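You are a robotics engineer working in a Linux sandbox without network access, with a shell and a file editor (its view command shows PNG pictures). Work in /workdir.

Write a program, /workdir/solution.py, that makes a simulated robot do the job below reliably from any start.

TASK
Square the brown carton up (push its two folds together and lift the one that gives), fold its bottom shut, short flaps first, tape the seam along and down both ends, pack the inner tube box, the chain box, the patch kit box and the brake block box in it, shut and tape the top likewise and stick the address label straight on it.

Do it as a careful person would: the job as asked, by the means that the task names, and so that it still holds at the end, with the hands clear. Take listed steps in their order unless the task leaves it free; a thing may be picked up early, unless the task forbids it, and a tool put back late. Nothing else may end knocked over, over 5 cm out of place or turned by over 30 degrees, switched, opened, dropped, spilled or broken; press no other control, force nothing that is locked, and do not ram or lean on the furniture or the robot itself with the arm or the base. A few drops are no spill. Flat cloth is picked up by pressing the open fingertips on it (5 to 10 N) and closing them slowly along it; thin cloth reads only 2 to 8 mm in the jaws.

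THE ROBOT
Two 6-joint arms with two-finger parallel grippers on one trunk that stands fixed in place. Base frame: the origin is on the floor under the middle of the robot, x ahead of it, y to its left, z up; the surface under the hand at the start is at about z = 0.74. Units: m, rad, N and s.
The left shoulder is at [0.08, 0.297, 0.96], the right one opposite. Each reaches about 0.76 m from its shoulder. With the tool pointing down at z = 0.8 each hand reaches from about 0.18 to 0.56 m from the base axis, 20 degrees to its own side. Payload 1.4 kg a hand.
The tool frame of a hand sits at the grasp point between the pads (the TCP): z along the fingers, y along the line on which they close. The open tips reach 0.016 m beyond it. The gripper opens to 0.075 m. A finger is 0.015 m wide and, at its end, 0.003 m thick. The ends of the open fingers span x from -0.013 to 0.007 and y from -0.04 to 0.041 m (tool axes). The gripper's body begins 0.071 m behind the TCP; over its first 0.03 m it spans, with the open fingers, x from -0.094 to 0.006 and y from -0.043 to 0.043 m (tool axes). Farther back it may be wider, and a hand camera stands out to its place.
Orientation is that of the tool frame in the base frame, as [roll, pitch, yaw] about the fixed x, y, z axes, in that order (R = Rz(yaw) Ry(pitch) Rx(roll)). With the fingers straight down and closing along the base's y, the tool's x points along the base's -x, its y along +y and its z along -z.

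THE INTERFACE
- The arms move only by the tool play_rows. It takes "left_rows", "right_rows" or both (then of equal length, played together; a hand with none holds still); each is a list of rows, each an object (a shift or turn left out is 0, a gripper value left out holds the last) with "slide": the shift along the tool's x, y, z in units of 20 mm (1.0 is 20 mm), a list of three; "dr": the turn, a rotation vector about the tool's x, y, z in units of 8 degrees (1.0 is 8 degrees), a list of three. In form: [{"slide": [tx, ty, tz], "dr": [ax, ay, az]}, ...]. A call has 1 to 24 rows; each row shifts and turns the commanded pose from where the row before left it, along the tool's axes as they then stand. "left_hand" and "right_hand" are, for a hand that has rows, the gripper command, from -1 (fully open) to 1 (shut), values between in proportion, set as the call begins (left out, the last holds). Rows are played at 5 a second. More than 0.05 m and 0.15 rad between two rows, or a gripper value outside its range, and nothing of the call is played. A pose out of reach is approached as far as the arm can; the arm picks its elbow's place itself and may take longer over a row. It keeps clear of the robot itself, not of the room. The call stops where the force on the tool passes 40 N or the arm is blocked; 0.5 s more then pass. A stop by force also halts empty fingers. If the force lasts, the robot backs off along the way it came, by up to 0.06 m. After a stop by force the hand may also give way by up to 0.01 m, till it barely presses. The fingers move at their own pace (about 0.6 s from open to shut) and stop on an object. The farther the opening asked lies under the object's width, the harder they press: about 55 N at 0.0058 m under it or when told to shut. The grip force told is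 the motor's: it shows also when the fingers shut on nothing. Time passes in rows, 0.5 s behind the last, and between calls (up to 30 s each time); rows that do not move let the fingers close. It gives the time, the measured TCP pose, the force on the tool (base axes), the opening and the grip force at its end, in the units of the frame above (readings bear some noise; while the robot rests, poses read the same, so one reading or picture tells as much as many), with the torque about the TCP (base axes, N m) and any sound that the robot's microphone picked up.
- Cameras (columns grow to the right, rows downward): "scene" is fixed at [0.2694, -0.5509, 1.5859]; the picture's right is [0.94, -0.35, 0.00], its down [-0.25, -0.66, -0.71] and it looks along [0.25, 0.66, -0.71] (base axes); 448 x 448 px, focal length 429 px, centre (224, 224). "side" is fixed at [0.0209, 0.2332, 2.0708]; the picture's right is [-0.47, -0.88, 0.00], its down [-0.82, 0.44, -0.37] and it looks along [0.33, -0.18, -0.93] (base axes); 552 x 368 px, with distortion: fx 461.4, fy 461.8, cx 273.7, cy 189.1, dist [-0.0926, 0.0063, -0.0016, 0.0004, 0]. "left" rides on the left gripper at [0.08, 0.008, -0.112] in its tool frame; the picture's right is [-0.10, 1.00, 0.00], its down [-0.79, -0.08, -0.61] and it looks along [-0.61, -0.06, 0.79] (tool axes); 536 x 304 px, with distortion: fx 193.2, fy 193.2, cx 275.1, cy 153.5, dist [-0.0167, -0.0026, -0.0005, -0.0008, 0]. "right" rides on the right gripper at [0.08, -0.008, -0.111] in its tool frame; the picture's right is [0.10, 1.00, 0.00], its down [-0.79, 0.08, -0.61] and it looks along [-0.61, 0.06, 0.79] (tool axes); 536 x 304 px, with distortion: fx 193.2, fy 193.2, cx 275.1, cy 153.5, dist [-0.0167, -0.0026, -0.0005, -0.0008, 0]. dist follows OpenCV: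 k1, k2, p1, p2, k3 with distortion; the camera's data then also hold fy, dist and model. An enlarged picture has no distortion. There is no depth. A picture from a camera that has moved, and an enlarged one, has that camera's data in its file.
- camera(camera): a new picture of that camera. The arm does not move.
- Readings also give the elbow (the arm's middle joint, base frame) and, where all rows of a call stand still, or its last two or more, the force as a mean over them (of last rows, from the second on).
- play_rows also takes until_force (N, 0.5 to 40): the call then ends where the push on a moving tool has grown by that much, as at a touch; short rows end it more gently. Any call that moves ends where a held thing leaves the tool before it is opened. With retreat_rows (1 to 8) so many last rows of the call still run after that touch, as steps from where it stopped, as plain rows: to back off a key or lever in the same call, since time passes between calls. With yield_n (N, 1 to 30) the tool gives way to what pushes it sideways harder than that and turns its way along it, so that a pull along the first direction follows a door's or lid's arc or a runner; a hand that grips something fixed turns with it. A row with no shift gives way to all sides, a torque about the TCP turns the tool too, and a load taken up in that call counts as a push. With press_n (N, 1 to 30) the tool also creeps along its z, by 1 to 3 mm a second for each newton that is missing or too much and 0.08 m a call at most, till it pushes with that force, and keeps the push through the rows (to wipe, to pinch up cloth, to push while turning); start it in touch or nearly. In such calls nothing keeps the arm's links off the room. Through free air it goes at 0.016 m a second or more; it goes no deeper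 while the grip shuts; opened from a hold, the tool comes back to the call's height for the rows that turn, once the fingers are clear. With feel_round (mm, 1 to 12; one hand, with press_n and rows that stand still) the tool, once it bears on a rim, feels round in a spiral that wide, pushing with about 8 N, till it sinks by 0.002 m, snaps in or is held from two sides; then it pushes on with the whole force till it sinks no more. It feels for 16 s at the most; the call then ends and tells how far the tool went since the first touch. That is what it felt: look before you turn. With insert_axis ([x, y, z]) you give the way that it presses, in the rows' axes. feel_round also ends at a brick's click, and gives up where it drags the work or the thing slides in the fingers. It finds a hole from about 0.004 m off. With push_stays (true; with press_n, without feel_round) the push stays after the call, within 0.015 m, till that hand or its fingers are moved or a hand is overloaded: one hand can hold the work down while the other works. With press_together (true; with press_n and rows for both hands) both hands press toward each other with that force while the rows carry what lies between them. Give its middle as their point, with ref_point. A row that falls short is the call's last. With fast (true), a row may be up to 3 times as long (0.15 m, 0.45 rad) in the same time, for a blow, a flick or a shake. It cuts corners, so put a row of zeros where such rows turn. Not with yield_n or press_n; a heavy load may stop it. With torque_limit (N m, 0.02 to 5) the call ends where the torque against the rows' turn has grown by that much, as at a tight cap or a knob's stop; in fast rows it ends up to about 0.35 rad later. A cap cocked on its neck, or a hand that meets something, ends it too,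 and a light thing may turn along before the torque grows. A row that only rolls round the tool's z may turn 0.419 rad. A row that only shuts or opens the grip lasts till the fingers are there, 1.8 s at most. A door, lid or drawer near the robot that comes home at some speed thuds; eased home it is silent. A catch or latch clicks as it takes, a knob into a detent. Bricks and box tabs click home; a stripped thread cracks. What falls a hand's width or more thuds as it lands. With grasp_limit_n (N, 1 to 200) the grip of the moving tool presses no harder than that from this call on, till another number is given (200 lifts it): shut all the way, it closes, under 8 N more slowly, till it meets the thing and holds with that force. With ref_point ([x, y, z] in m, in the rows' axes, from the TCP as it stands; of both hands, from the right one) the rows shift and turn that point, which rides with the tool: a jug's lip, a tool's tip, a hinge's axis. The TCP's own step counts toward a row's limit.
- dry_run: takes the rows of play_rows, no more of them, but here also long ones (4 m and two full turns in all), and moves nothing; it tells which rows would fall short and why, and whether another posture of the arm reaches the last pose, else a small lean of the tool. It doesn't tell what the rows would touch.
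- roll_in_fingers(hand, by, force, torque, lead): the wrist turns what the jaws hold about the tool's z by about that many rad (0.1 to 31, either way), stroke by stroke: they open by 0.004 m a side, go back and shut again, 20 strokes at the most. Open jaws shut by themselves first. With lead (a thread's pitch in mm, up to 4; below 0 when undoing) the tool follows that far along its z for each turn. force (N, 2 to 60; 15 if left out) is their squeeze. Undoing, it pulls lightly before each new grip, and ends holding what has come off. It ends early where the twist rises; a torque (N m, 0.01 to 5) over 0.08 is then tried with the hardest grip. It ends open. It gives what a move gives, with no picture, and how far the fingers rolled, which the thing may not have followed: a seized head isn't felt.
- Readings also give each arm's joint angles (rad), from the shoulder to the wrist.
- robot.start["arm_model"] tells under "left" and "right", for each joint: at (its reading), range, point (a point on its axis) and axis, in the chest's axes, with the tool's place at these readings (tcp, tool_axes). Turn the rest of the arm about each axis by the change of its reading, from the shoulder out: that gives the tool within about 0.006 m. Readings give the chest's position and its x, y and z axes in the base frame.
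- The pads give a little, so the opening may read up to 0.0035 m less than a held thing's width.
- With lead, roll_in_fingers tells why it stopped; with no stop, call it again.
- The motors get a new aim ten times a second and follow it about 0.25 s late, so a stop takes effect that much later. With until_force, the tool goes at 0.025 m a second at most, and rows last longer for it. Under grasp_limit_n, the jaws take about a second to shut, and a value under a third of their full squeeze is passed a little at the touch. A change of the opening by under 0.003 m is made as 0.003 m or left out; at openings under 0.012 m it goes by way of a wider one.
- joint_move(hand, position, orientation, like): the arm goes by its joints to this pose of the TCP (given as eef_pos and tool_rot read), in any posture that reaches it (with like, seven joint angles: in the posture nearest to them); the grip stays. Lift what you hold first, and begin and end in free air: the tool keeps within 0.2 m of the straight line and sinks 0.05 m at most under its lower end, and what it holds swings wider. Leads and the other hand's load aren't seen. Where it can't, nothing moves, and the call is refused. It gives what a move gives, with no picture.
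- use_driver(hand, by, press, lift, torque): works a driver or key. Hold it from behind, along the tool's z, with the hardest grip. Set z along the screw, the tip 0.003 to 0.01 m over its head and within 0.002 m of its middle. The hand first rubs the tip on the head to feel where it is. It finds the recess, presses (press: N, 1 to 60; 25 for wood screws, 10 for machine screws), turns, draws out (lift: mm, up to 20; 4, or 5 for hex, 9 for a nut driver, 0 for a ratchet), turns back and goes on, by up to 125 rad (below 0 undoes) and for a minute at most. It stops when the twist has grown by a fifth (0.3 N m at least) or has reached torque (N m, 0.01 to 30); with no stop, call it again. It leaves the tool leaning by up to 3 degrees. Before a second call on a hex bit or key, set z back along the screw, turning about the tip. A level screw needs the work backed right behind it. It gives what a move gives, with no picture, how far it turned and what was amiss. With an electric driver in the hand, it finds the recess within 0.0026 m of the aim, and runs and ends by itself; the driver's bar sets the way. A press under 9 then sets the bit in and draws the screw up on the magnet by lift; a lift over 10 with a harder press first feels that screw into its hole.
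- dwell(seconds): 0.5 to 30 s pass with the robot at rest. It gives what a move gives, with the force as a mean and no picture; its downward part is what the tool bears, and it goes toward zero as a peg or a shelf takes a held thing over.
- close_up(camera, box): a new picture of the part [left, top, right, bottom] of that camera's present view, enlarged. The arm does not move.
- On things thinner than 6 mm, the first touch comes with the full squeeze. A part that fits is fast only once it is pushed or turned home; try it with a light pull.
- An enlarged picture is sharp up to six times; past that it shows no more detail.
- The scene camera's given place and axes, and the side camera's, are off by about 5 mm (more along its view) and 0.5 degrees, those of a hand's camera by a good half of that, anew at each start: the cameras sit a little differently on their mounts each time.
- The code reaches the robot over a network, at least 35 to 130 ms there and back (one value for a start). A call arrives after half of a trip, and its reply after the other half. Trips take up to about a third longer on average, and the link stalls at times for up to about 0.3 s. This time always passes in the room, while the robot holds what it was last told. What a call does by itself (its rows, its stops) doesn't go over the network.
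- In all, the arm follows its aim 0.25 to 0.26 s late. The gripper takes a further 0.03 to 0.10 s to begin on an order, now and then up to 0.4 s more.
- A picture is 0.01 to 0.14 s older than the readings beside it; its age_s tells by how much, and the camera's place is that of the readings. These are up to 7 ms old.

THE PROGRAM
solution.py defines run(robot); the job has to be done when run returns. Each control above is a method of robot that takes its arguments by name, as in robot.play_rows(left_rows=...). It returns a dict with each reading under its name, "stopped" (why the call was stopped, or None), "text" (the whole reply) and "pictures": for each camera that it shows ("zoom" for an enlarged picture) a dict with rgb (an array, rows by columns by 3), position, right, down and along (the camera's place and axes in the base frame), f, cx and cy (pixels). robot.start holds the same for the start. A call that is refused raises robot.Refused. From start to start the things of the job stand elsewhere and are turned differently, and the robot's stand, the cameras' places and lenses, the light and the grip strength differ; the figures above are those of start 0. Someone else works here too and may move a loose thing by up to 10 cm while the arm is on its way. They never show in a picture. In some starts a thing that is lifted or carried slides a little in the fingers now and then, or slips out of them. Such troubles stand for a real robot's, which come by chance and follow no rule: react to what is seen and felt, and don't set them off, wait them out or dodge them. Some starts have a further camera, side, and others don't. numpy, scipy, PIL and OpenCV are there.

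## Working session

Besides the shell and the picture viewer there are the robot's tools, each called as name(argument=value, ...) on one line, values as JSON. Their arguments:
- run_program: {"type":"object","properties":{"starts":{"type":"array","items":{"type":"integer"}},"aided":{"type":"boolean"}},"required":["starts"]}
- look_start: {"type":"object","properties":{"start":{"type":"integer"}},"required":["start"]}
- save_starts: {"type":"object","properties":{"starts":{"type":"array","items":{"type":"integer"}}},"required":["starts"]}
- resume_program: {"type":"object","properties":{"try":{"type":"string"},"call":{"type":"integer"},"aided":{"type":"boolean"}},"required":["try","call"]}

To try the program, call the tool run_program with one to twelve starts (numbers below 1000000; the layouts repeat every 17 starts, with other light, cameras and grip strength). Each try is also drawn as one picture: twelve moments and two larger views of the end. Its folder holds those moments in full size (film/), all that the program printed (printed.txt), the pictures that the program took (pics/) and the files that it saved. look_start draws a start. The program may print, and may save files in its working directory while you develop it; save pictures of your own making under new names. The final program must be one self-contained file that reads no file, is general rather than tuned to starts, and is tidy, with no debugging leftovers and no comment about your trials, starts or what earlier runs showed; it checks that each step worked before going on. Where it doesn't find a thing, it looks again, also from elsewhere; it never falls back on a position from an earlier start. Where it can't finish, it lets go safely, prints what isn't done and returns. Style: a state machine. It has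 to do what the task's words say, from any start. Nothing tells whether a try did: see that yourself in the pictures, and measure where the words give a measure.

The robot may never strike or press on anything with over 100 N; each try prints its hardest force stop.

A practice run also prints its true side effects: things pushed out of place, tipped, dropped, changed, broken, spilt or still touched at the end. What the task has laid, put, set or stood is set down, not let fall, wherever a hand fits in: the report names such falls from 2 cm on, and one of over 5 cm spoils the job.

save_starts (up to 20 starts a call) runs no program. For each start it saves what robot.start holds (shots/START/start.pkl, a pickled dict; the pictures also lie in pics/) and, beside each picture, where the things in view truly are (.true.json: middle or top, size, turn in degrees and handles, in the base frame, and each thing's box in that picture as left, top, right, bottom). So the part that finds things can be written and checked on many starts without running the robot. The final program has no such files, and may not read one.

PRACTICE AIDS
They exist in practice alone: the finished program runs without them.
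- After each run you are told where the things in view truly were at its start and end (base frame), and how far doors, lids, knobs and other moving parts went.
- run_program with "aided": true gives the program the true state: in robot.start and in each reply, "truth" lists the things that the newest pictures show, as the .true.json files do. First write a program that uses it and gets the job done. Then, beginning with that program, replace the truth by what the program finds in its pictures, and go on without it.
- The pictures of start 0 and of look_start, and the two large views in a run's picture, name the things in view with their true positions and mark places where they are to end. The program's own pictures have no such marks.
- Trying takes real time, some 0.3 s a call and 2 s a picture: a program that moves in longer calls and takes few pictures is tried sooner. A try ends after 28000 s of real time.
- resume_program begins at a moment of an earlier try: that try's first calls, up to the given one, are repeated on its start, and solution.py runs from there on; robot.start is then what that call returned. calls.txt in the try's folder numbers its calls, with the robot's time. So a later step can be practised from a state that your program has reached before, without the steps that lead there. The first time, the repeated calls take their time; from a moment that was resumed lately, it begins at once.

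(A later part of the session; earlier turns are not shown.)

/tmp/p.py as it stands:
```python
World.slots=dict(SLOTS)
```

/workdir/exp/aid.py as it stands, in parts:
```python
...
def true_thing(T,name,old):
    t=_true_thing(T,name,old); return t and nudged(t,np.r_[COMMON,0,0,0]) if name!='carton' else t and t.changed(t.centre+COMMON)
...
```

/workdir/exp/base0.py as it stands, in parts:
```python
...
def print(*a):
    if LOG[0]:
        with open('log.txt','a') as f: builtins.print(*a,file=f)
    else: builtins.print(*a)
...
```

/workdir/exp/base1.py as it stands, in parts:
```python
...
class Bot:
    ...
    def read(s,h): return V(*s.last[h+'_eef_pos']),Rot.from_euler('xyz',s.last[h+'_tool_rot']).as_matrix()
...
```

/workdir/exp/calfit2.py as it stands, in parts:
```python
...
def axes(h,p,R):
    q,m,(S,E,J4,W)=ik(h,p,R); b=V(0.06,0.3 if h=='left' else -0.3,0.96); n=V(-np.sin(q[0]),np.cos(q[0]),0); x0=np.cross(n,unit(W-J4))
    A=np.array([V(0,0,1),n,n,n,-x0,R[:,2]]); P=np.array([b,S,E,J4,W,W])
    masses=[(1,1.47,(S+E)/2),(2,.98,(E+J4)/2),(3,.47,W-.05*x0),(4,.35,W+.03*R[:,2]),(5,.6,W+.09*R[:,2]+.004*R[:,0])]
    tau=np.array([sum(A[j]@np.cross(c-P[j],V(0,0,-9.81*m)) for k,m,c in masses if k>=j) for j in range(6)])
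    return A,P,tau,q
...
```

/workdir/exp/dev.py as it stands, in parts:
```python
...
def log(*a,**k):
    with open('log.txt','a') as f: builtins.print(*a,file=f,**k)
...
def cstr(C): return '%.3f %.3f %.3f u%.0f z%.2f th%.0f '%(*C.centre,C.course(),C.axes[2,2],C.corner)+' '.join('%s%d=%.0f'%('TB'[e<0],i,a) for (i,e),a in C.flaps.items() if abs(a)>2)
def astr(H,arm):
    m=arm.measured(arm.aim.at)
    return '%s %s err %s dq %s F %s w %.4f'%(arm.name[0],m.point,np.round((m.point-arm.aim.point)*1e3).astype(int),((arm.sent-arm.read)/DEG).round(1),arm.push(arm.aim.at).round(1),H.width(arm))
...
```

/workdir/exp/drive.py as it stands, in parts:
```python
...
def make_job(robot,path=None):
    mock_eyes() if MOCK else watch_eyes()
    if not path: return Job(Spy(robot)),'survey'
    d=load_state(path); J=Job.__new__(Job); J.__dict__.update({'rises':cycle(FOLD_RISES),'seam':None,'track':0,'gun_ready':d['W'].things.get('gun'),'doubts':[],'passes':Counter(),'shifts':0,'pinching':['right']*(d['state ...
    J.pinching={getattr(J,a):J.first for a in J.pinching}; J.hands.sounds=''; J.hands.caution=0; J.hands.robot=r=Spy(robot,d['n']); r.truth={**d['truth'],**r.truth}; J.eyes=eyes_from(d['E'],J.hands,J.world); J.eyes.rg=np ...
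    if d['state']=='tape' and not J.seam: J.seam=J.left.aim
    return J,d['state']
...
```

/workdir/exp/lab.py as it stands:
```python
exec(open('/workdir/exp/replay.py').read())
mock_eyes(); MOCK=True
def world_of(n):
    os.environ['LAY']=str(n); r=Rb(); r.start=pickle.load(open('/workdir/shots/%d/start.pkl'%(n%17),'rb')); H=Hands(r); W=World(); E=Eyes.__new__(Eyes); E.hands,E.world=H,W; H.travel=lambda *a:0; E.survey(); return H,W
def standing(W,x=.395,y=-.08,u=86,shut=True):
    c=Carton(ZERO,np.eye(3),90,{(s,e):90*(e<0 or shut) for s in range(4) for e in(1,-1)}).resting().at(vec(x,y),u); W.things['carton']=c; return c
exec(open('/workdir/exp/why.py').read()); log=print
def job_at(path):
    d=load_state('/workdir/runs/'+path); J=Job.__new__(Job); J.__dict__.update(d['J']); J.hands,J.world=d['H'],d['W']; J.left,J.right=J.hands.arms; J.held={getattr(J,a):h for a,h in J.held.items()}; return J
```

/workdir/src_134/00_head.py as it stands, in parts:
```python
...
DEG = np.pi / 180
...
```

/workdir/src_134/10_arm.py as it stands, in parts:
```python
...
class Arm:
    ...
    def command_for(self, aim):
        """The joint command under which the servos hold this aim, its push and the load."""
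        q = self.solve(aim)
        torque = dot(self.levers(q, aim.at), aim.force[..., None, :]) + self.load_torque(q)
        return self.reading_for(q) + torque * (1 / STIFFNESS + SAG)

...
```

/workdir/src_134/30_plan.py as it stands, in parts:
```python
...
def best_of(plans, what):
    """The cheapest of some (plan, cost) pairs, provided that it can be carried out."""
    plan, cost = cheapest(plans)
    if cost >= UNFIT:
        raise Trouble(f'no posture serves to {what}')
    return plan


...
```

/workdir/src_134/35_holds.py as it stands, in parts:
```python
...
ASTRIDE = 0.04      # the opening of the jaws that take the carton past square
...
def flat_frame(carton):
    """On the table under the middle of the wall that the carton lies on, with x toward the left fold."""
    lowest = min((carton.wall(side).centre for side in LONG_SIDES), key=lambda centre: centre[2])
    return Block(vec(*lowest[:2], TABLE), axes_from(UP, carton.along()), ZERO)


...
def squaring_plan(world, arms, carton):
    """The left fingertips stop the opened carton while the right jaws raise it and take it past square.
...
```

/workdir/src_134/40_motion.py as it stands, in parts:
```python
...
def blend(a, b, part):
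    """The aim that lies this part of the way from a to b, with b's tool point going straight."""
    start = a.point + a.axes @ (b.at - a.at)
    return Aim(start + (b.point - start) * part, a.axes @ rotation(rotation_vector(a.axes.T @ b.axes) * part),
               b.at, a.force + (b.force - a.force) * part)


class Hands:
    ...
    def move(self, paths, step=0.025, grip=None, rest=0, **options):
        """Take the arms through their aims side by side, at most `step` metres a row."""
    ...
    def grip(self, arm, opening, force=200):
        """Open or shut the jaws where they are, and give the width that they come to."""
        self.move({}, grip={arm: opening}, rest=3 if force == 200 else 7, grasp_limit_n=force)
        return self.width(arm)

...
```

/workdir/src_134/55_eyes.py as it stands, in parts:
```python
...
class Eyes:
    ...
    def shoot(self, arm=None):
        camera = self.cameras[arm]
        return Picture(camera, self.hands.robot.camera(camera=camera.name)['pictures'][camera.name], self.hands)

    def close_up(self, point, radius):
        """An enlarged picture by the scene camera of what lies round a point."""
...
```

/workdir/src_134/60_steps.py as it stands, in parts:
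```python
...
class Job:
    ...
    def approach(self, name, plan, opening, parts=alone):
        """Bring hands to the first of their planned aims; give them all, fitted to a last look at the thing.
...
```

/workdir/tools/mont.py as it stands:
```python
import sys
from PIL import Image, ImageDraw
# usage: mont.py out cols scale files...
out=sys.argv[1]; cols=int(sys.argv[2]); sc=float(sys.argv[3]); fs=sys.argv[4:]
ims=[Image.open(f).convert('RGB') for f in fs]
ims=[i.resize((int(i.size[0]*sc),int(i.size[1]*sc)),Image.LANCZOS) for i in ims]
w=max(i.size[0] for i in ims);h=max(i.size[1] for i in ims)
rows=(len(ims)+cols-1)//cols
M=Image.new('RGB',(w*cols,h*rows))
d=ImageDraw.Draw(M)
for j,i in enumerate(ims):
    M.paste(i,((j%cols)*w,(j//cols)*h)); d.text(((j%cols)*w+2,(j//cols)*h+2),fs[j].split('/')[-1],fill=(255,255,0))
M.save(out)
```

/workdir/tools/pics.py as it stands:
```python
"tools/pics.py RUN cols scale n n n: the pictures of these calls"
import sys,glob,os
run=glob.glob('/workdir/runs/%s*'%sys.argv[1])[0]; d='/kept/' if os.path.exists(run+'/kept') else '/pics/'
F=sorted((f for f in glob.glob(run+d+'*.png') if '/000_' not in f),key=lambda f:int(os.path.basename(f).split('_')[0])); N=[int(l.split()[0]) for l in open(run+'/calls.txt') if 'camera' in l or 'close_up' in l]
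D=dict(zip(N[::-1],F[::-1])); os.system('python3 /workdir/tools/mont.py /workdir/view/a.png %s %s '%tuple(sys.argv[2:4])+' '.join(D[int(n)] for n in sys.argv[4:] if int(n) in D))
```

```bash
cd /workdir; cat src/20_things.py | sed -n 1,265p
```

```text
# ---------------------------------------------------------------- the things on the table

Block = namedtuple('Block', 'centre axes half margin', defaults=(0.0,))

BOARD = 0.0035                  # thickness of the card
LENGTH, WIDTH = 0.22, 0.16      # of the carton, inside
FLAP = 0.0795
SET = 0.55                      # the part of its bend that a flap keeps once it is let go
SHORT_SIDES, LONG_SIDES = (0, 2), (1, 3)
TOP, BOTTOM = 1, -1


class Carton:
    """Four walls hinged into a tube, with a flap at both ends of each.

    Its x axis runs along the long walls and its z axis from bottom to top. The sides are
    numbered round z from the short wall at +x. The corner angle is 0 when flat, 90 when square.
    """

    def __init__(self, centre, axes, corner, flaps=None):
        self.centre, self.axes, self.corner = centre, axes, corner
        self.flaps = dict(flaps or {(side, end): 0.0 for side in range(4) for end in (TOP, BOTTOM)})

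    def changed(self, centre=None, axes=None, corner=None, flaps=()):
        return Carton(self.centre if centre is None else centre, self.axes if axes is None else axes,
                      self.corner if corner is None else corner, {**self.flaps, **dict(flaps)})

    def wall(self, side):
        """A wall as a block whose x axis points outward and whose z axis points to the top."""
        slant = heading(180 - self.corner)
        if side in SHORT_SIDES:
            middle, out, half = LENGTH / 2 * AHEAD, np.cross(slant, UP), vec(BOARD / 2, WIDTH / 2, 0.047)
        else:
            middle, out, half = WIDTH / 2 * slant, LEFT, vec(BOARD / 2, LENGTH / 2, 0.0507)
        sign = 1 if side < 2 else -1
        return Block(self.centre + sign * self.axes @ (middle + BOARD / 2 * out),
                     self.axes @ axes_from(UP, sign * out), half)

    def hinge(self, side, end):
        wall = self.wall(side)
        return wall.centre + end * wall.half[2] * wall.axes[:, 2]

    def flap(self, side, end, angle=None):
        """A flap as a block whose x axis points out of its outer face and whose z axis to its free edge."""
        wall = self.wall(side)
        axes = axes_from(end * wall.axes[:, 2], wall.axes[:, 0])
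        axes = axes @ turn(LEFT, -(self.flaps[side, end] if angle is None else angle))
        return Block(self.hinge(side, end) + FLAP / 2 * axes[:, 2], axes,
                     vec(BOARD / 2, wall.half[1] - 0.002, FLAP / 2))

    def upper_flaps(self, sides):
        return [self.flap(side, self.upper_end()) for side in sides]

    def blocks(self):
        return [self.wall(side) for side in range(4)] + [self.flap(*key) for key in self.flaps]

    def corners(self):
        return np.vstack([corners_of(block) for block in self.blocks()])

    def resting(self, gap=0.0):
        """The same carton with its lowest point this far over the table."""
        return self.changed(self.centre + (TABLE + gap - self.corners()[:, 2].min()) * UP)

    def at(self, place, course):
        """The same carton slid to a place on the table and turned so that it runs along this bearing."""
        return self.changed(vec(*place[:2], self.centre[2]), turn(UP, course - self.course()) @ self.axes)

    def tipped(self, angle):
        return self.changed(axes=turn(self.along(), angle) @ self.axes).resting()

    def toward(self, goal, part):
        return self.at(self.centre + (goal.centre - self.centre) * part,
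                       self.course() + wrap(goal.course() - self.course()) * part)

    def bent(self, sides, angle):
        """The same carton with these of its upper flaps at another angle."""
        return self.changed(flaps={(side, self.upper_end()): angle for side in sides})

    def squared(self):
        """The standing carton once its short flaps have pushed it square; both pairs of walls give alike."""
        return self.changed(axes=self.axes @ turn(UP, (90 - self.corner) / 2), corner=90) if self.upper_end() else self

    def course(self):
        return bearing(self.along()) % 360

    def left_side(self):
        """The short side that is nearer to the left arm."""
        return 0 if self.axes[:, 0] @ heading(110) > 0 else 2

    def side_of(self, arm):
        """The short side that is nearer to an arm."""
        return self.left_side() if arm.side > 0 else 2 - self.left_side()

    def along(self):
        """The direction of the long walls, toward the left arm."""
        return unit(self.axes[:, 0] * vec(1, 1, 0)) * (1 - self.left_side())

    def upper_end(self):
        """TOP or BOTTOM, or 0 while the carton lies on a wall."""
        return int(round(self.axes[2, 2]))

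    def is_loose(self):
        """Whether no flap is bent in far enough to keep the walls square."""
        return max(self.flaps.values()) < 35

    def is_askew(self):
        """Whether the walls are so far from square that the short flaps would jam against the long ones."""
        return self.is_loose() and abs(self.corner - 90) > 9

    def is_shut(self, angle=80):
        """Whether the carton stands with both upper long flaps bent in by more than this."""
        return self.upper_end() and min(self.flaps[side, self.upper_end()] for side in LONG_SIDES) > angle

    def lid(self):
        """The outer face of the upper end once that is shut, with x along the seam."""
        return Block(self.centre + (0.0507 + BOARD / 2) * UP, axes_from(UP, self.along()),
                     vec(LENGTH / 2 + BOARD, WIDTH / 2 + BOARD, 0))

    def floor(self):
        """The inside of the shut bottom of the upright carton, with x along the seam."""
        return Block(vec(*self.centre[:2], TABLE + 2 * BOARD), self.lid().axes, vec(LENGTH / 2, WIDTH / 2, 0))

    def holds(self, point):
        """Whether a point lies in or over the upright carton."""
        floor = self.floor()
        return self.upper_end() == TOP and all((np.abs((point - floor.centre) @ floor.axes) < floor.half + 0.012)[:2])


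def corners_of(block):
    return block.centre + (np.stack(grid(*[(-1, 1)] * 3), -1) * block.half) @ block.axes.T


def face_area(block):
    return 4 * np.sort(block.half)[1:].prod()


def moved(thing, old, new):
    """A block that has gone along with something as that went from its old pose to its new one."""
    change = new.axes @ old.axes.T
    return thing._replace(centre=new.centre + change @ (thing.centre - old.centre), axes=change @ thing.axes)


def between(a, b, part):
    """The pose that lies this part of the way from one pose to another."""
    return Block(a.centre + (b.centre - a.centre) * part,
                 a.axes @ rotation(rotation_vector(a.axes.T @ b.axes) * part), ZERO)


def apart(a, b):
    """About how far the edges of a thing lie apart in two of its poses."""
    return norm(a.centre - b.centre) + 0.1 * angle_between(a.axes, b.axes)


# The tape gun's frame: x from the handle toward the roller, z along the roller.
GUN_HALF = vec(0.1535, 0.0625, 0.029)
GUN_WEIGHT = 2.2
ROLL = vec(0.037, 0.01, 0)
ROLLER, ROLLER_RADIUS = vec(0.1415, -0.0495, 0), 0.012
HANDLE, HANDLE_HALF = vec(-0.088, -0.017, 0), vec(0.064, 0.011, 0.014)
GUN_SPHERES = np.array([[*(ROLL + 0.028 * heading(angle)), 0.027] for angle in range(0, 360, 60)]
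                       + [[-0.135, -0.017, 0, 0.02], [-0.1, -0.017, 0, 0.02], [0.11, -0.03, 0, 0.024]]
                       + [[*(ROLLER + side * UP), ROLLER_RADIUS] for side in (-0.02, 0.02)])

# The boxes, as they are to lie in the frame of the carton's floor: two stacks of two.
SLOTS = {'inner tube box': Block(vec(-0.053, 0, 0.021), np.eye(3), vec(0.055, 0.026, 0.021)),
         'chain box': Block(vec(0.062, 0, 0.015), np.eye(3), vec(0.044, 0.027, 0.015)),
         'patch kit box': Block(vec(-0.06, 0, 0.054), np.eye(3), vec(0.034, 0.02, 0.012)),
         'brake block box': Block(vec(0.059, 0, 0.045), np.eye(3), vec(0.03, 0.021, 0.015))}
BOX_WEIGHTS = dict(zip(SLOTS, (1.3, 2.5, 0.3, 0.5)))

# The label's frame: x along its long side, from the end that stands out of the feeder.
LABEL_HALF, LABEL_HEIGHT = vec(0.057, 0.038, 0.0002), TABLE + 0.075
LABEL_SPHERES = np.array([[x, y, z, 0.022] for x, z in ((-0.02, 0), (0.015, -0.04)) for y in (-0.02, 0.02)])
FEEDER_HALF, SIGN_HALF = vec(0.059, 0.06, 0.036), vec(0.002, 0.21, 0.16)

LEVEL = np.eye(3)
ORIGIN = Block(ZERO, LEVEL, ZERO)
TABLE_SIZE = vec(0.65, 1.2)
TABLE_TOP = Block(vec(0.7, 0, TABLE - 0.1), LEVEL, vec(0.7, 1, 0.1), 0.003)
TRUNK = [Block(vec(0.02, 0, 0.825), LEVEL, vec(0.137, 0.45, 0.027), 0.015),
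         Block(vec(0.02, 0, 0.875), LEVEL, vec(0.1, 0.37, 0.03), 0.015),
         Block(vec(-0.05, 0, 1.2), LEVEL, vec(0.027, 0.027, 0.5), 0.02)]
# Where things may stand before anything has been looked at: on the table, at its back and at its ends.
UNSEEN = TRUNK + [TABLE_TOP._replace(margin=0.1), Block(vec(0.8, 0, TABLE), LEVEL, vec(0.22, 1, 0.23)),
                  Block(vec(0.7, 0.49, 1), LEVEL, vec(0.5, 0.1, 1)), Block(vec(0.7, -0.65, 1), LEVEL, vec(0.5, 0.1, 1))]


def gun_blocks(gun):
    parts = [Block(ROLL, turn(UP, angle), vec(0.05, 0.029, 0.029), 0.003) for angle in (0, 60, 120)]
    parts += [Block(vec(0.11, -0.028, 0), turn(UP, -30), vec(0.052, 0.018, 0.029), 0.003),
              Block(HANDLE, LEVEL, HANDLE_HALF, 0.002)]
    return [moved(part, ORIGIN, gun) for part in parts]


def load_of(name, thing):
    """Spheres that fill a carried thing, its weight, and its point of balance."""
    if name == 'gun':
        return GUN_SPHERES, GUN_WEIGHT, ROLL
    if name == 'label':
        return LABEL_SPHERES, 0, ZERO
    return np.c_[corners_of(ORIGIN._replace(half=thing.half - 0.008)), np.full(8, 0.012)], BOX_WEIGHTS[name], ZERO


def blocks_of(name, thing):
    if name == 'carton':
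        return thing.blocks()
    return gun_blocks(thing) if name == 'gun' else [thing._replace(margin=0.01 if name == 'sign' else 0.004)]


class World:
    """Where the things on the table were last seen, by name; what is held, packed or stuck on is left out."""

    def __init__(self):
        self.things = {}
        self.slots = dict(SLOTS)
        self.walls = []
        self.table_edge = None

    @property
    def carton(self):
        return self.things['carton']

    def changed(self, name, thing):
        """The world as it would be with one thing at another pose."""
        world = copy(self)
        world.things = {**self.things, name: thing}
        return world

    def roll_over(self, name):
        """Note that a box lies on another of its long faces than was thought; it is then packed that way."""
        box, slot = self.things[name], self.slots[name]
        half, rise = box.half[[0, 2, 1]], (box.half[1] - box.half[2]) * UP
        self.things[name] = box._replace(centre=box.centre + rise, half=half)
        for other, above in self.slots.items():
            if above.centre[0] * slot.centre[0] > 0 and above.centre[2] > slot.centre[2]:
                self.slots[other] = above._replace(centre=above.centre + 2 * rise)
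        self.slots[name] = slot._replace(centre=slot.centre + rise, half=half)

    def screens(self, *names):
        """What may hide these things from a camera."""
        return TRUNK + [block for name, thing in self.things.items() if name not in names
                        for block in blocks_of(name, thing)]

    def all_but(self, *names):
        """The obstacles on and round the table, without these things."""
        return self.walls + self.screens(*names)

    def clutter(self):
        return self.all_but('carton')

    def around(self):
        return [TABLE_TOP] + self.clutter()

    def everything(self):
        return [TABLE_TOP] + self.all_but()

    def has_room_for(self, carton, gap=0.012):
        """Whether the carton would stand firmly on the table and clear of everything else."""
        lattice = np.stack(grid((0,), np.linspace(-1, 1, 9), np.linspace(-1, 1, 4)), -1)
        points = np.vstack([block.centre + (lattice * block.half) @ block.axes.T for block in carton.blocks()])
        return carton.centre[0] > self.table_edge + 0.075 and clearance(points, 0, self.clutter()) > gap
```

```bash
cd /workdir; sed -n 160,200p runs/134_start165/calls.txt | tr '\n' ';'; python3 tools/pics.py 134_start165 4 0.8 $(awk '$1>166 && $1<198 && /camera|close/ {print $1}' runs/134_start165/calls.txt)
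```

```text
160 254.6 s camera;161 254.7 s camera;162 256.6 s play_rows;163 262.0 s play_rows;164 265.4 s play_rows;165 269.2 s play_rows;166 272.4 s play_rows;167 273.2 s joint_move;168 274.0 s joint_move;169 274.8 s play_rows;170 279.0 s play_rows;171 279.8 s joint_move;172 283.2 s play_rows;173 284.0 s joint_move;174 289.6 s play_rows;175 292.0 s play_rows;176 292.8 s joint_move;177 292.9 s camera;178 293.0 s close_up;179 296.4 s play_rows;180 297.2 s joint_move;181 297.3 s camera;182 302.7 s play_rows;183 305.8 s play_rows;184 306.6 s joint_move;185 312.1 s play_rows;186 314.3 s play_rows;187 315.0 s joint_move;188 315.2 s camera;189 315.3 s close_up;190 317.8 s play_rows;191 318.6 s joint_move;192 319.4 s joint_move;193 319.4 s camera;194 324.9 s play_rows;195 327.3 s play_rows;196 328.1 s joint_move;197 328.1 s camera;198 350.1 s play_rows;199 350.9 s joint_move;200 352.9 s play_rows;
```

View /workdir/view/a.png

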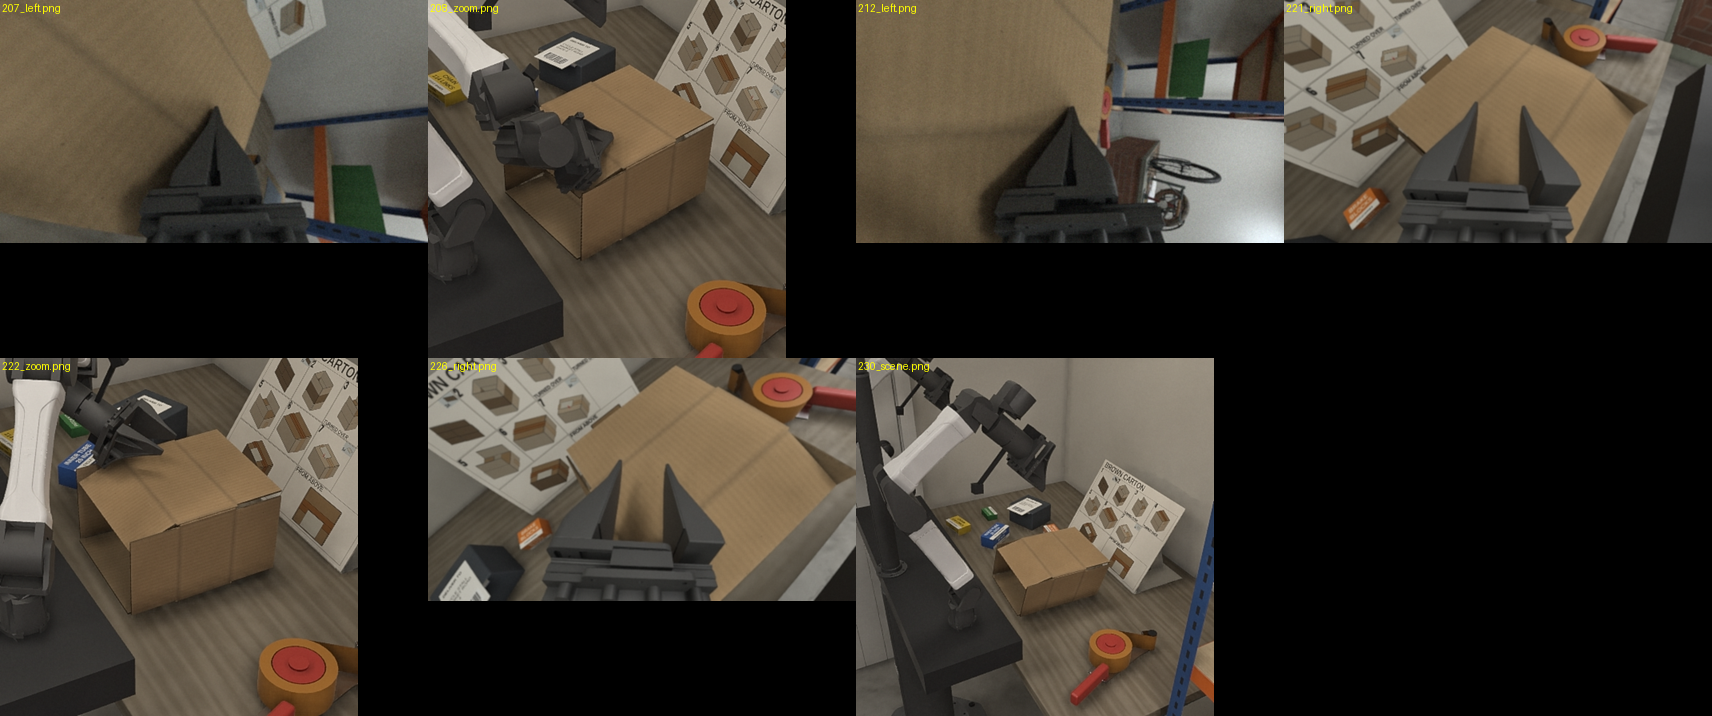

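```bash
cd /workdir; cat tools/job.sh; cat exp/dev*.py | head -150; ls exp
```

```text
#!/bin/bash
# tools/job.sh "python args of drive" [more files]
cd /workdir; A="$1"; shift; cat src/*.py exp/dev.py exp/why.py exp/aid.py exp/drive.py > solution.py; echo "def run(robot): drive(robot,$A)" >> solution.py; cat /dev/null "$@" >> solution.py; python3 -m py_compile solution.py
# ---- dev helpers
from scipy.optimize import least_squares
import pickle, builtins, traceback, time
np.set_printoptions(precision=3, suppress=True, linewidth=170)
def log(*a,**k):
    with open('log.txt','a') as f: builtins.print(*a,file=f,**k)
class Spy:
    def __init__(s,robot,n=0):
        s.r=robot; s.start=robot.start; s.Refused=robot.Refused; s.n=n; s.truth={}; s.now={}; s.see(robot.start)
    def see(s,r):
        if r.get('truth'): s.now={**({} if 'left_eef_pos' in r else s.now),**{t['name']:t for t in r['truth']}}; s.truth.update(s.now)
    def __getattr__(s,name):
        def f(**k):
            s.n+=1
            try: r=getattr(s.r,name)(**k)
            except s.Refused as e: s.n-=1; log('   #%d REFUSED'%s.n,e,[f.name for f in traceback.extract_stack()[-6:-1]],k); raise
            s.see(r)
            known=('time_s','left_','right_','chest','left joints','right joints','stops so far','hardest press','stopped')
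            ex=[l for l in r['text'].split('\n') if l and not l.startswith(known) and 'times; it has' not in l and l!='taken']
            if (ex or r['stopped']) and name!='dry_run': log('   #%d'%s.n,r['stopped'],ex)
            return r
        return f
NAMES=('left','back','right','front')
def true_carton(T,C):
    th=C.corner; fl={}
    for n in('left','right'):
        if 'brown carton %s wall'%n in T: th=T['brown carton %s wall'%n]['now']
    if 'brown carton back wall' in T: th=180-T['brown carton back wall']['now']
    for i,n in enumerate(NAMES):
        for e,en in((TOP,'top'),(BOTTOM,'bottom')):
            t=T.get('brown carton %s %s flap'%(n,en))
            if t: fl[i,e]=t['now']
    mk=lambda x:C.changed(x[:3],rotation(x[3:])@C.axes,th,fl)
    def res(x):
        c=mk(x); o=[]
        for i,n in enumerate(NAMES):
            t=T.get('brown carton'+('' if n=='front' else ' %s wall'%n))
            if t: o+=list(c.wall(i).centre-t['centre'])
            for e,en in((TOP,'top'),(BOTTOM,'bottom')):
                t=T.get('brown carton %s %s flap'%(n,en))
                if t: o+=list(c.hinge(i,e)-t['pivot'])
        return np.r_[o,1e-4*x[3:],1e-4*(x[:3]-C.centre)]
    best=None
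    for x0 in(ZERO,vec(0,1.5,0),vec(0,-1.5,0),vec(3,0,0),vec(0,0,3)):
        r=least_squares(res,np.r_[C.centre,x0])
        if best is None or r.cost<best.cost: best=r
        if r.cost<1e-4: break
    return mk(best.x)
def cstr(C): return '%.3f %.3f %.3f u%.0f z%.2f th%.0f '%(*C.centre,C.course(),C.axes[2,2],C.corner)+' '.join('%s%d=%.0f'%('TB'[e<0],i,a) for (i,e),a in C.flaps.items() if abs(a)>2)
def astr(H,arm):
    m=arm.measured(arm.aim.at)
    return '%s %s err %s dq %s F %s w %.4f'%(arm.name[0],m.point,np.round((m.point-arm.aim.point)*1e3).astype(int),((arm.sent-arm.read)/DEG).round(1),arm.push(arm.aim.at).round(1),H.width(arm))
MOCK=False
class Unp(pickle.Unpickler):
    def find_class(s,m,n):
        return globals()[n] if n in globals() and not m.startswith(('numpy','scipy','builtins','collections')) else super().find_class(m,n)
def plain(o):
    "strip our classes, so that pickle need not import this module"
    t=type(o)
    if t.__name__ in globals() and globals()[t.__name__] is t and t.__module__==plain.__module__:
        return ('#',t.__name__,plain(tuple(o)) if isinstance(o,tuple) else plain(o.__dict__))
    if t is dict: return {k:plain(v) for k,v in o.items()}
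    if t in(list,tuple): return t(plain(v) for v in o)
    return o
def rich(o):
    t=type(o)
    if t is tuple and len(o)==3 and isinstance(o[0],str) and o[0]=='#':
        c=globals()[o[1]]
        if issubclass(c,tuple): return c(*rich(o[2]))
        x=c.__new__(c); x.__dict__.update(rich(o[2]))
        if o[1]=='Hands': x.arms=(x.left,x.right)
        return x
    if t is dict: return {k:rich(v) for k,v in o.items()}
    if t in(list,tuple): return t(rich(v) for v in o)
    return o
def load_state(f): return rich(pickle.load(open(f,'rb')))
class Dev:
    "experiment context"
    def __init__(s,robot,state):
        d=load_state(state) if state else dict(n=0,truth={},cams=robot.start['pictures'],C=(vec(.4,-.12,.746),np.array([[0,0,1.],[1,0,0],[0,1,0]]),2*DEG)); s.robot=Spy(robot,d['n'])
        if 'H' in d: s.__dict__.update(d); s.H.robot=s.robot; s.robot.truth={**d['truth'],**s.robot.truth}
        else:
            s.H=Hands(s.robot); s.cams=d['cams']; c=d.get('C') or (vec(.4,-.12,.8),np.array([[0,0,1.],[1,0,0],[0,1,0]]),1.5); s.C=Carton(c[0],c[1],c[2]/DEG); s.robot.truth={**d['truth'],**s.robot.truth}
            CAL={'right':(vec(-.6,-.1,-.1,-1.2,2.1,-1.2)*DEG,vec(-.002,-.002,0)),'left':(vec(.6,.1,-.2,2.9,-1.3,-1.4)*DEG,vec(.014,.004,0))}
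            for a in s.H.arms:
                a.offset,a.shift=CAL[a.name]; s.H.restart(a,a.read); a.sent=a.wanted=a.joints(*d['sent'][a.name]) if 'sent' in d else a.read; a.opening=s.H.width(a)
                if state and 'sent' not in d and not MOCK: s.robot.joint_move(hand=a.name,position=list(robot.start[a.name+'_eef_pos']),orientation=list(robot.start[a.name+'_tool_rot']))
    def save(s):
        r=s.robot; s.H.robot=None; d={k:v for k,v in s.__dict__.items() if k!='robot'}; d.update(n=r.n,truth=r.truth)
        pickle.dump(plain(d),open('state%d.pkl'%r.n,'wb')); s.H.robot=r; log('saved',r.n)
    def tell(s,tag='',*arms):
        s.C=true_carton(s.robot.now,s.C); log('#%d'%s.robot.n,tag,cstr(s.C))
        for a in arms: log('      ',astr(s.H,a))
        for n,t in s.robot.now.items():
            if not any(k in n for k in('carton','box','label','gun','sheet')): log('    ',{k:v for k,v in t.items() if 'box' not in k})
        return s.C
    def zoom(s,c,X,size):
        if c not in s.cams or c in('left','right'): s.cams[c]=s.robot.camera(camera=c)['pictures'][c]
        p=s.cams[c]; d=X-p['position']; z=d@p['along']; u=vec(p['cx']+p['f']*(d@p['right'])/z,p['cy']+p['f']*(d@p['down'])/z); H,W=p['rgb'].shape[:2]
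        half=min(H/2,size/2*p['f']/z); hw=half*W/H; u[0]=np.clip(u[0],hw,W-hw); u[1]=np.clip(u[1],half,H-half)
        return s.robot.close_up(camera=c,box=[int(u[0]-hw),int(u[1]-half),int(u[0]+hw),int(u[1]+half)])['pictures']['zoom']
    def look(s,X=None,size=.45):
        for c in('scene','side'): s.zoom(c,s.C.centre+.04*UP if X is None else X,size)
    def room(s,gun=True):
        I=np.eye(3); T=s.robot.truth
        B=[Block(vec(.7,0,.64),I,vec(.5,1,.1),.003),Block(vec(-.1,0,.45),I,vec(.235,.42,.45),.015),Block(vec(.4,.57,1),I,vec(1,.1,1),.03),Block(vec(.8,-.12,.9),I,vec(.16,.22,.17),.01)]
        for n,t in T.items():
            if n.endswith(' box') or 'feeder' in n or (gun and 'gun' in n): B.append(Block(vec(*t['centre']),turn(UP,t['yaw']),vec(*t['size'])/2,.005))
        return B
def poke(n,t,roll,pit=0):
    "tool leaning t from the wall plane into horizontal direction n; roll 0: camera toward the wall, 180: outward"
    z=n*np.sin(t*DEG)-UP*np.cos(t*DEG); return turn(n,pit)@axes_from(z,n*np.cos(t*DEG)+UP*np.sin(t*DEG))@turn(UP,roll)
def touch(p,n,A,F=0): return Aim(p,A,TIP_CORNERS[np.argmax(n@A@TIP_CORNERS.T)],F*n)
def inflap(C,side,end,arm):
    f=C.flap(side,end); return np.round((arm.measured(arm.aim.at).point-C.hinge(side,end))@f.axes*1e3).astype(int)
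def inwall(C,side,arm):
    f=C.wall(side); m=arm.measured(arm.aim.at); return '%s az %.0f lean %.0f F %.1f'%(np.round((m.point-f.centre)@f.axes*1e3).astype(int),bearing(-f.axes[:,0]@m.axes),np.arccos(-m.axes[:,2]@f.axes[:,0])/DEG,-arm.push()@f.axes[:,0])

FRICTION = vec(1.2, 2.0, 2.0, 0.3, 0.2, 0.2)
def push(self, at=TIP):
    """The force with which a tool point pushes, from how far the joints trail their command."""
    q = self.true_joints(self.read)
    torque = STIFFNESS * (self.sent - self.read) - self.load_torque(q)
    return np.linalg.lstsq(self.levers(q, at) / FRICTION[:, None], torque / FRICTION, rcond=None)[0]

Arm.push=push
aid.py
base0.py
base1.py
calfit.py
calfit2.py
dev.py
drive.py
e1.py
e10.py
e11.py
e12.py
e13.py
e14.py
e15.py
e16.py
e17.py
e18.py
e19.py
e2.py
e20.py
e21.py
e22.py
e23.py
e24.py
e25.py
e26.py
e27.py
e28.py
e29.py
e3.py
e30.py
e31.py
e32.py
e33.py
e34.py
e35.py
e36.py
e37.py
e38.py
e39.py
e4.py
e40.py
e41.py
e5.py
e50.py
e51.py
e52.py
e53.py
e6.py
e7.py
e8.py
e9.py
ev.py
gunrect.py
held2.py
lab.py
lay.py
layouts.json
lib1.py
lib2.py
lid.py
map.py
mem.py
mem2.py
nf.py
outl.py
rec.py
reloc.py
replay.py
see.py
seeheld.py
spot.py
sv.py
sw2.py
sweep.py
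t.py
t2.py
v1.py
v2.py
why.py
x_short.py
x_tape.py
x_trace.py
```

```bash
cd /workdir; cat exp/drive.py; cat exp/x_trace.py; cat > /tmp/t.py <<'EOF'
exec(open('/workdir/exp/lab.py').read())
import glob
for f in ['134_start165/state152.pkl','134_start166/state159.pkl']+[r.split('runs/')[1]+'/state%s.pkl'%[l.split()[1][1:] for l in open(r+'/log.txt') if l.startswith('===') and 'square_up' in l][0] for r in sorted(glob.glob('/workdir/runs/13[14]_start1*')) if 'square_up' in open(r+'/log.txt').read()][:13]:
    J=job_at(f); (ways,sq),c=squaring_plan(J.world,J.hands.arms,J.world.carton)
    a=ways[J.right][12]; print(f[:12],cstr(J.world.carton)[:30],'cost %.1f'%c,a.point,(J.right.command_for(a)/DEG).round(), (J.right.offset/DEG).round(1))
EOF
OMP_NUM_THREADS=1 python3 /tmp/t.py
```

```text
def save_job(J,state):
    if MOCK: return
    r=J.hands.robot; J.hands.robot=None; keep={k:v for k,v in J.__dict__.items() if k not in('rises','hands','left','right','world','eyes')}; keep['held']={a.name:h for a,h in J.held.items()}; keep['pinching']={a.name:s for a,s in J.pinching.items()}
    pickle.dump(plain(dict(n=r.n,truth=r.truth,state=state,H=J.hands,W=J.world,E=eyes_state(J.eyes),J=keep)),open('state%d.pkl'%r.n,'wb')); J.hands.robot=r
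def make_job(robot,path=None):
    mock_eyes() if MOCK else watch_eyes()
    if not path: return Job(Spy(robot)),'survey'
    d=load_state(path); J=Job.__new__(Job); J.__dict__.update({'rises':cycle(FOLD_RISES),'seam':None,'track':0,'gun_ready':d['W'].things.get('gun'),'doubts':[],'passes':Counter(),'shifts':0,'pinching':['right']*(d['state']=='hold_seam' and d['H'].right.opening<.001),**d['J']}); J.hands,J.world=d['H'],d['W']; J.left,J.right=J.hands.arms; J.held={getattr(J,a):h for a,h in J.held.items()}
    J.pinching={getattr(J,a):J.first for a in J.pinching}; J.hands.sounds=''; J.hands.caution=0; J.hands.robot=r=Spy(robot,d['n']); r.truth={**d['truth'],**r.truth}; J.eyes=eyes_from(d['E'],J.hands,J.world); J.eyes.rg=np.random.default_rng(0)
    if d['state']=='tape' and not J.seam: J.seam=J.left.aim
    return J,d['state']
def drive(robot,path=None,until=None,count=199,state=None,hybrid=False,troubles=6,trace=False):
    global HYBRID; HYBRID=hybrid
    J,st=make_job(robot,path); state=getattr(J,state or st); visits=Counter(); left=[troubles]; roll=Job.roll; feel=Hands.feel_ahead
    if trace: trace_moves(J,trace)
    def _roll(s,places,*a):
        r=roll(s,places,*a)
        if MOCK: return vec(places[-1][0]+.012*(places[-1][3]==2.5),0,places[-1][1])
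        log('   roll #%d'%s.hands.robot.n,np.round(places[-1],3),(r*1e3).round()); return r
    def _feel(s,*a):
        if MOCK: return .016
        r=feel(s,*a); log('   felt %.1f'%(r*1e3)); return r
    Job.roll=_roll; Hands.feel_ahead=_feel; init=Trouble.__init__
    def _print(text):
        log('PRINT',text); MOCK or builtins.print(text[:150]); e=sys.exc_info()[1]
        if not isinstance(e,Trouble): return
        log('TROUBLE',e,'#%d'%J.hands.robot.n,[f.name+':%d'%f.lineno for f in traceback.extract_tb(e.__traceback__)[1:]]); left[0]-=1
        if 'posture' in str(e): log(*[w[:200] for w in WHY[-2:]],sep='\n')
        elif not MOCK: log(*[astr(J.hands,a) for a in J.hands.arms],sep='\n')
    globals()['print']=_print
    while state and count and left[0]>=0:
        key=state,len(J.taped),len(J.unpacked); visits[key]+=1
        if visits[key]>TRIES: state=J.finish
        log('=== #%d %s t=%.0f cpu=%.0f'%(J.hands.robot.n,state.__name__,J.hands.reply['time_s'],time.process_time()),cstr(J.world.carton) if MOCK and J.world.things else ''); count-=1; WHY.clear()
        try: state=J.attempt(state)
        except Exception:
            log(traceback.format_exc()); raise
        save_job(J,state and state.__name__)
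        if state and state.__name__==until: break
    log('=== end #%d'%J.hands.robot.n)
    return J

def trace_moves(J,name):
    move=Hands.move
    def _move(H,paths,step=.025,grip=None,rest=0,**o):
        if sys._getframe(1).f_code.co_name in('travel','settle','grip') or not paths: return move(H,paths,step,grip,rest,**o)
        paths={a:p if isinstance(p,list) else [p] for a,p in paths.items()}
        for i in range(max(map(len,paths.values()))):
            move(H,{a:p[min(i,len(p)-1)] for a,p in paths.items()},step,grip,rest,**o); J.eyes.close_up(J.world.carton.centre,.25); c=true_thing(H.robot.now,'carton',J.world.carton)
            log(' >%d'%H.robot.n,cstr(c),'tilt %.1f'%(c.axes[2,0]/DEG),'' if c.upper_end() else flat_frame(c).centre[:2],*['\n        '+astr(H,a) for a in paths if a.aim.force.any()])
    Hands.move=_move
def run(robot):
    J,st=make_job(robot,PATH); move=Hands.move
    try: getattr(J,st)()
    except Trouble as e: log('T',e)
    def _move(H,paths,step=.025,grip=None,rest=0,**o):
        who=sys._getframe(1).f_code.co_name
        paths={a:p if isinstance(p,list) else [p] for a,p in paths.items()}
        n=max(map(len,paths.values())) if paths else 1
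        for i in range(0,n,2):
            move(H,{a:p[min(i,len(p)-1):i+2] for a,p in paths.items()},step,grip,rest,**o); J.eyes.close_up(J.world.carton.centre,.25); c=true_thing(H.robot.now,'carton',J.world.carton)
            log(' >%d'%H.robot.n,who,cstr(c),*['\n        '+astr(H,a) for a in paths or grip])
    Hands.move=_move
    J.let_go(J.hands.arms)
134_start165 0.386 -0.136 0.783 u99 z0.00 t cost 2.0 [ 0.396 -0.102  0.84 ] [20. 37. 87. 51. 23. 10.] [-0.1  0.4 -0.7 -0.6 -1.6  2.2]
134_start166 0.378 -0.128 0.784 u94 z0.00 t cost 2.9 [ 0.346 -0.098  0.84 ] [ 25.  26. 105.  42.  19.  24.] [-0.3  0.6 -0.5 -1.3  1.8 -2.4]
131_start148 0.388 -0.131 0.785 u98 z0.00 t cost 2.0 [ 0.398 -0.097  0.84 ] [21. 38. 86. 51. 23. 10.] [-0.   0.3 -0.7 -0.5 -1.6  2.1]
131_start149 0.376 -0.123 0.784 u96 z0.00 t cost 2.9 [ 0.343 -0.094  0.84 ] [ 25.  25. 105.  42.  19.  23.] [-0.1  0.9 -0.4 -1.5  1.8 -2.2]
131_start150 0.398 -0.152 0.783 u87 z0.00 t cost 3.3 [ 0.399 -0.144  0.84 ] [15. 32. 95. 46. 19. 19.] [-0.7  0.9 -0.7 -1.2  1.8 -0.5]
131_start151 0.415 -0.183 0.784 u87 z0.00 t cost 3.4 [ 0.416 -0.176  0.84 ] [ 9. 31. 97. 44. 23. 13.] [ 0.3  0.3 -1.1  4.1 -1.5 -0.8]
131_start155 0.394 -0.035 0.784 u98 z0.00 t cost 3.2 [0.419 0.002 0.84 ] [33. 45. 71. 49. 18. 23.] [ 0.8  0.4 -0.5  3.6  1.8  4.1]
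131_start172 0.394 -0.038 0.785 u98 z0.00 t cost 3.0 [ 0.42  -0.002  0.84 ] [33. 47. 69. 51. 18. 22.] [-0.8  0.5 -0.4  3.4  1.7  3.8]
134_start156 0.419 -0.172 0.784 u88 z0.00 t cost 3.0 [ 0.391 -0.138  0.84 ] [ 16.  23. 106.  36.  20.  18.] [-0.3  1.  -1.3  6.6  0.8  1.8]
134_start157 0.398 -0.103 0.783 u100 z0.00  cost 2.2 [ 0.407 -0.069  0.84 ] [25. 41. 79. 53. 21. 15.] [ 0.2  0.2  0.4 -1.   0.6  0.4]
134_start158 0.387 -0.159 0.784 u92 z0.00 t cost 4.0 [ 0.402 -0.151  0.84 ] [13. 33. 94. 50. 22. 14.] [ 1.1  0.3 -0.4 -2.5 -0.5 -1.9]
134_start160 0.434 -0.126 0.784 u91 z0.00 t cost 1.3 [ 0.448 -0.068  0.84 ] [22. 50. 66. 57. 21. 21.] [ 0.1  0.3 -0.3 -2.3 -0.4  1.4]
134_start161 0.404 -0.180 0.783 u89 z0.00 t cost 1.1 [ 0.405 -0.122  0.84 ] [17. 32. 95. 44. 23. 17.] [ 1.4  0.4 -0.7  0.6 -2.   2.9]
134_start162 0.408 -0.202 0.785 u98 z0.00 t cost 2.9 [ 0.373 -0.176  0.84 ] [12. 29. 99. 49. 22.  2.] [-0.3  0.6 -0.7 -0.6  0.9  1.1]
134_start163 0.382 -0.134 0.784 u97 z0.00 t cost 0.3 [ 0.375 -0.077  0.84 ] [26. 29. 98. 41. 19. 22.] [-0.3  0.7  0.2  2.4  1.4 -1.2]
```

```bash
cd /workdir; cat > exp/x_sq.py <<'EOF'
def run(robot):
    J,st=make_job(robot,PATH); hands,world,left,right=J.hands,J.world,J.left,J.right
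    def plan(carton): return best_of([squaring_plan(world, hands.arms, carton)], 'reach the folds')[0]
    stopping, pushing = J.approach('carton', plan, 0)
    hands.grip(right, ASTRIDE)
    hands.move({left: stopping[:10], right: pushing[:10]}, step=0.008)
    hands.move({left: stopping[10:]}, step=0.015)
    def tell():
        J.eyes.close_up(right.aim.point,.2); c=true_thing(hands.robot.now,'carton',world.carton)
        log(' >%d'%hands.robot.n,cstr(c),'tilt %.1f'%(c.axes[2,0]/DEG),flat_frame(c).centre[:2],'\n     ',astr(hands,right),hands.reply['right_force'])
    tell()
    for a,b in zip(pushing[9:12],pushing[10:13]):
        for p in (.25,.5,.75,1):
            try: hands.move({right:blend(a,b,p)},step=.008)
            except Trouble as e: log(e); tell(); return
            if a is pushing[11] or p==1: tell()
    J.eyes.shoot(right)
EOF
echo "PATH='/workdir/runs/134_start165/state152.pkl'" > /tmp/p.py; tools/job.sh None /tmp/p.py exp/x_sq.py; diff <(cat src_131/*.py) <(cat src/*.py) | grep -i -n "squar\|astride" | head
```

```text
25:<         square = dot(flat, flat)[:, None] - 2 * flat @ places.T + dot(places, places)
26:<         gap = (np.sqrt(np.maximum(square, 0)) - sizes).min(-1)
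28:>         squares = (dot(batch, batch)[:, None] - 2 * batch @ places.T + dot(places, places)
30:>         gap = np.concatenate([(np.sqrt(np.maximum(square, 0)) - sizes).min(-1) for square in squares])
69:<         tip = tip_for(square, BOTTOM)
70:<         return (ways, square), cost + min(carrying_cost(world, arms, square, square.at(WORK_SPOT, WORK_COURSE), tip), 20 * TIGHT) / 4
72:>         carrying = carrying_cost(world, arms, square, square.at(WORK_SPOT, WORK_COURSE), tip_for(square, BOTTOM))
73:>         return (ways, square), cost + min(carrying, 20 * TIGHT) / 4
342:<             return pose, cost + (cost < UNFIT and squaring_plan(world, arms, opened(slid_along(pose, CREEP), 28))[1] / 2)
345:>             return pose, cost + (cost < UNFIT and squaring_plan(world, arms, ajar)[1] / 2)
```

resume_program(try="134_start165", call=152, aided=true)

```text
start 165: the program ran to its end; ended at 281 s after 35 calls; force stops 1, the hardest at 45 N; side effects: spares carton right is still touched; spares carton back is still touched; picture: runs/135_start165/film.png
truly, at the start (base frame, m): brown carton middle [0.414, -0.019, 0.742], turned -79.0 degrees; inner tube box middle [0.356, 0.189, 0.761], turned 35.0 degrees; brown carton inside top [0.37, -0.027, 0.823], turned -79.0 degrees; chain box middle [0.266, 0.328, 0.755], turned -77.0 degrees; patch kit box middle [0.407, 0.366, 0.752], turned 91.0 degrees; brake block box middle [0.556, 0.13, 0.755], turned -95.0 degrees; address label middle [0.507, 0.254, 0.815], turned -69.0 degrees; brown carton left bottom flap middle [0.322, -0.005, 0.748], turned to 0.0 degrees (shut 90.0, open 0.0); brown carton front bottom flap middle [0.324, -0.036, 0.742], turned to 0.0 degrees (shut 90.0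, open 0.0); brown carton back bottom flap middle [0.353, -0.193, 0.751], turned to 0.0 degrees (shut 90.0, open 0.0); brown carton left wall middle [0.408, 0.011, 0.748], turned to 2.0 degrees (shut 90.0, open 0.0); label feeder middle [0.531, 0.264, 0.777], turned -69.0 degrees; brown carton right bottom flap middle [0.362, -0.222, 0.745], turned to -0.0 degrees (shut 90.0, open 0.0); brown carton back wall middle [0.443, -0.176, 0.751], turned to 178.0 degrees (shut 90.0, open 0.0); brown carton right wall middle [0.448, -0.206, 0.745], turned to 2.0 degrees (shut 90.0, open 0.0); brown carton left top flap middle [0.494, 0.027, 0.748], turned to 0.0 degrees (shut 90.0, open 0.0)
truly, at the end (base frame, m): brown carton middle [0.391, -0.129, 0.742], turned -82.0 degrees; inner tube box middle [0.356, 0.189, 0.761], turned 35.0 degrees; brown carton inside top [0.347, -0.135, 0.823], turned -82.0 degrees; chain box middle [0.266, 0.328, 0.755], turned -77.0 degrees; patch kit box middle [0.407, 0.366, 0.752], turned 91.0 degrees; brake block box middle [0.556, 0.13, 0.755], turned -95.0 degrees; address label middle [0.507, 0.254, 0.815], turned -69.0 degrees; brown carton back wall middle [0.375, -0.017, 0.858], turned to 45.0 degrees (shut 90.0, open 0.0); brown carton right wall middle [0.398, -0.183, 0.801], turned to 135.0 degrees (shut 90.0, open 0.0); brown carton back top flap middle [0.465, -0.004, 0.858], turned to 0.0 degrees (shut 90.0, open 0.0); brown carton right top flap middle [0.485, -0.171, 0.801], turned to -0.0 degrees (shut 90.0, open 0.0); brown carton back bottom flap middle [0.284, -0.03, 0.858], turned to 0.0 degrees (shut 90.0, open 0.0); brown carton right bottom flap middle [0.312, -0.195, 0.801], turned to -0.0 degrees (shut 90.0,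 open 0.0); brown carton front top flap middle [0.481, -0.116, 0.742], turned to 0.0 degrees (shut 90.0, open 0.0); brown carton left wall middle [0.367, 0.037, 0.799], turned to 135.0 degrees (shut 90.0, open 0.0); brown carton front bottom flap middle [0.3, -0.142, 0.742], turned to 0.0 degrees (shut 90.0, open 0.0)
truly, parts that move: brown carton left bottom flap turns from 90 (shut) to 0 (open) degrees: 0 at the start, 0 to 0 on the way, -0 at the end; brown carton front bottom flap turns from 90 (shut) to 0 (open) degrees: 0 at the start, 0 to 0 on the way, 0 at the end; brown carton back bottom flap turns from 90 (shut) to 0 (open) degrees: 0 at the start, 0 to 0 on the way, 0 at the end; brown carton left wall turns from 90 (shut) to 0 (open) degrees: 2 at the start, 2 to 135 on the way, 135 at the end; brown carton right bottom flap turns from 90 (shut) to 0 (open) degrees: -0 at the start, -0 to -0 on the way, -0 at the end; brown carton back wall turns from 90 (shut) to 0 (open) degrees: 178 at the start, 45 to 178 on the way, 45 at the end; brown carton right wall turns from 90 (shut) to 0 (open) degrees: 2 at the start, 2 to 135 on the way, 135 at the end; brown carton left top flap turns from 90 (shut) to 0 (open) degrees: 0 at the start, 0 to 0 on the way, -0 at the end
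```

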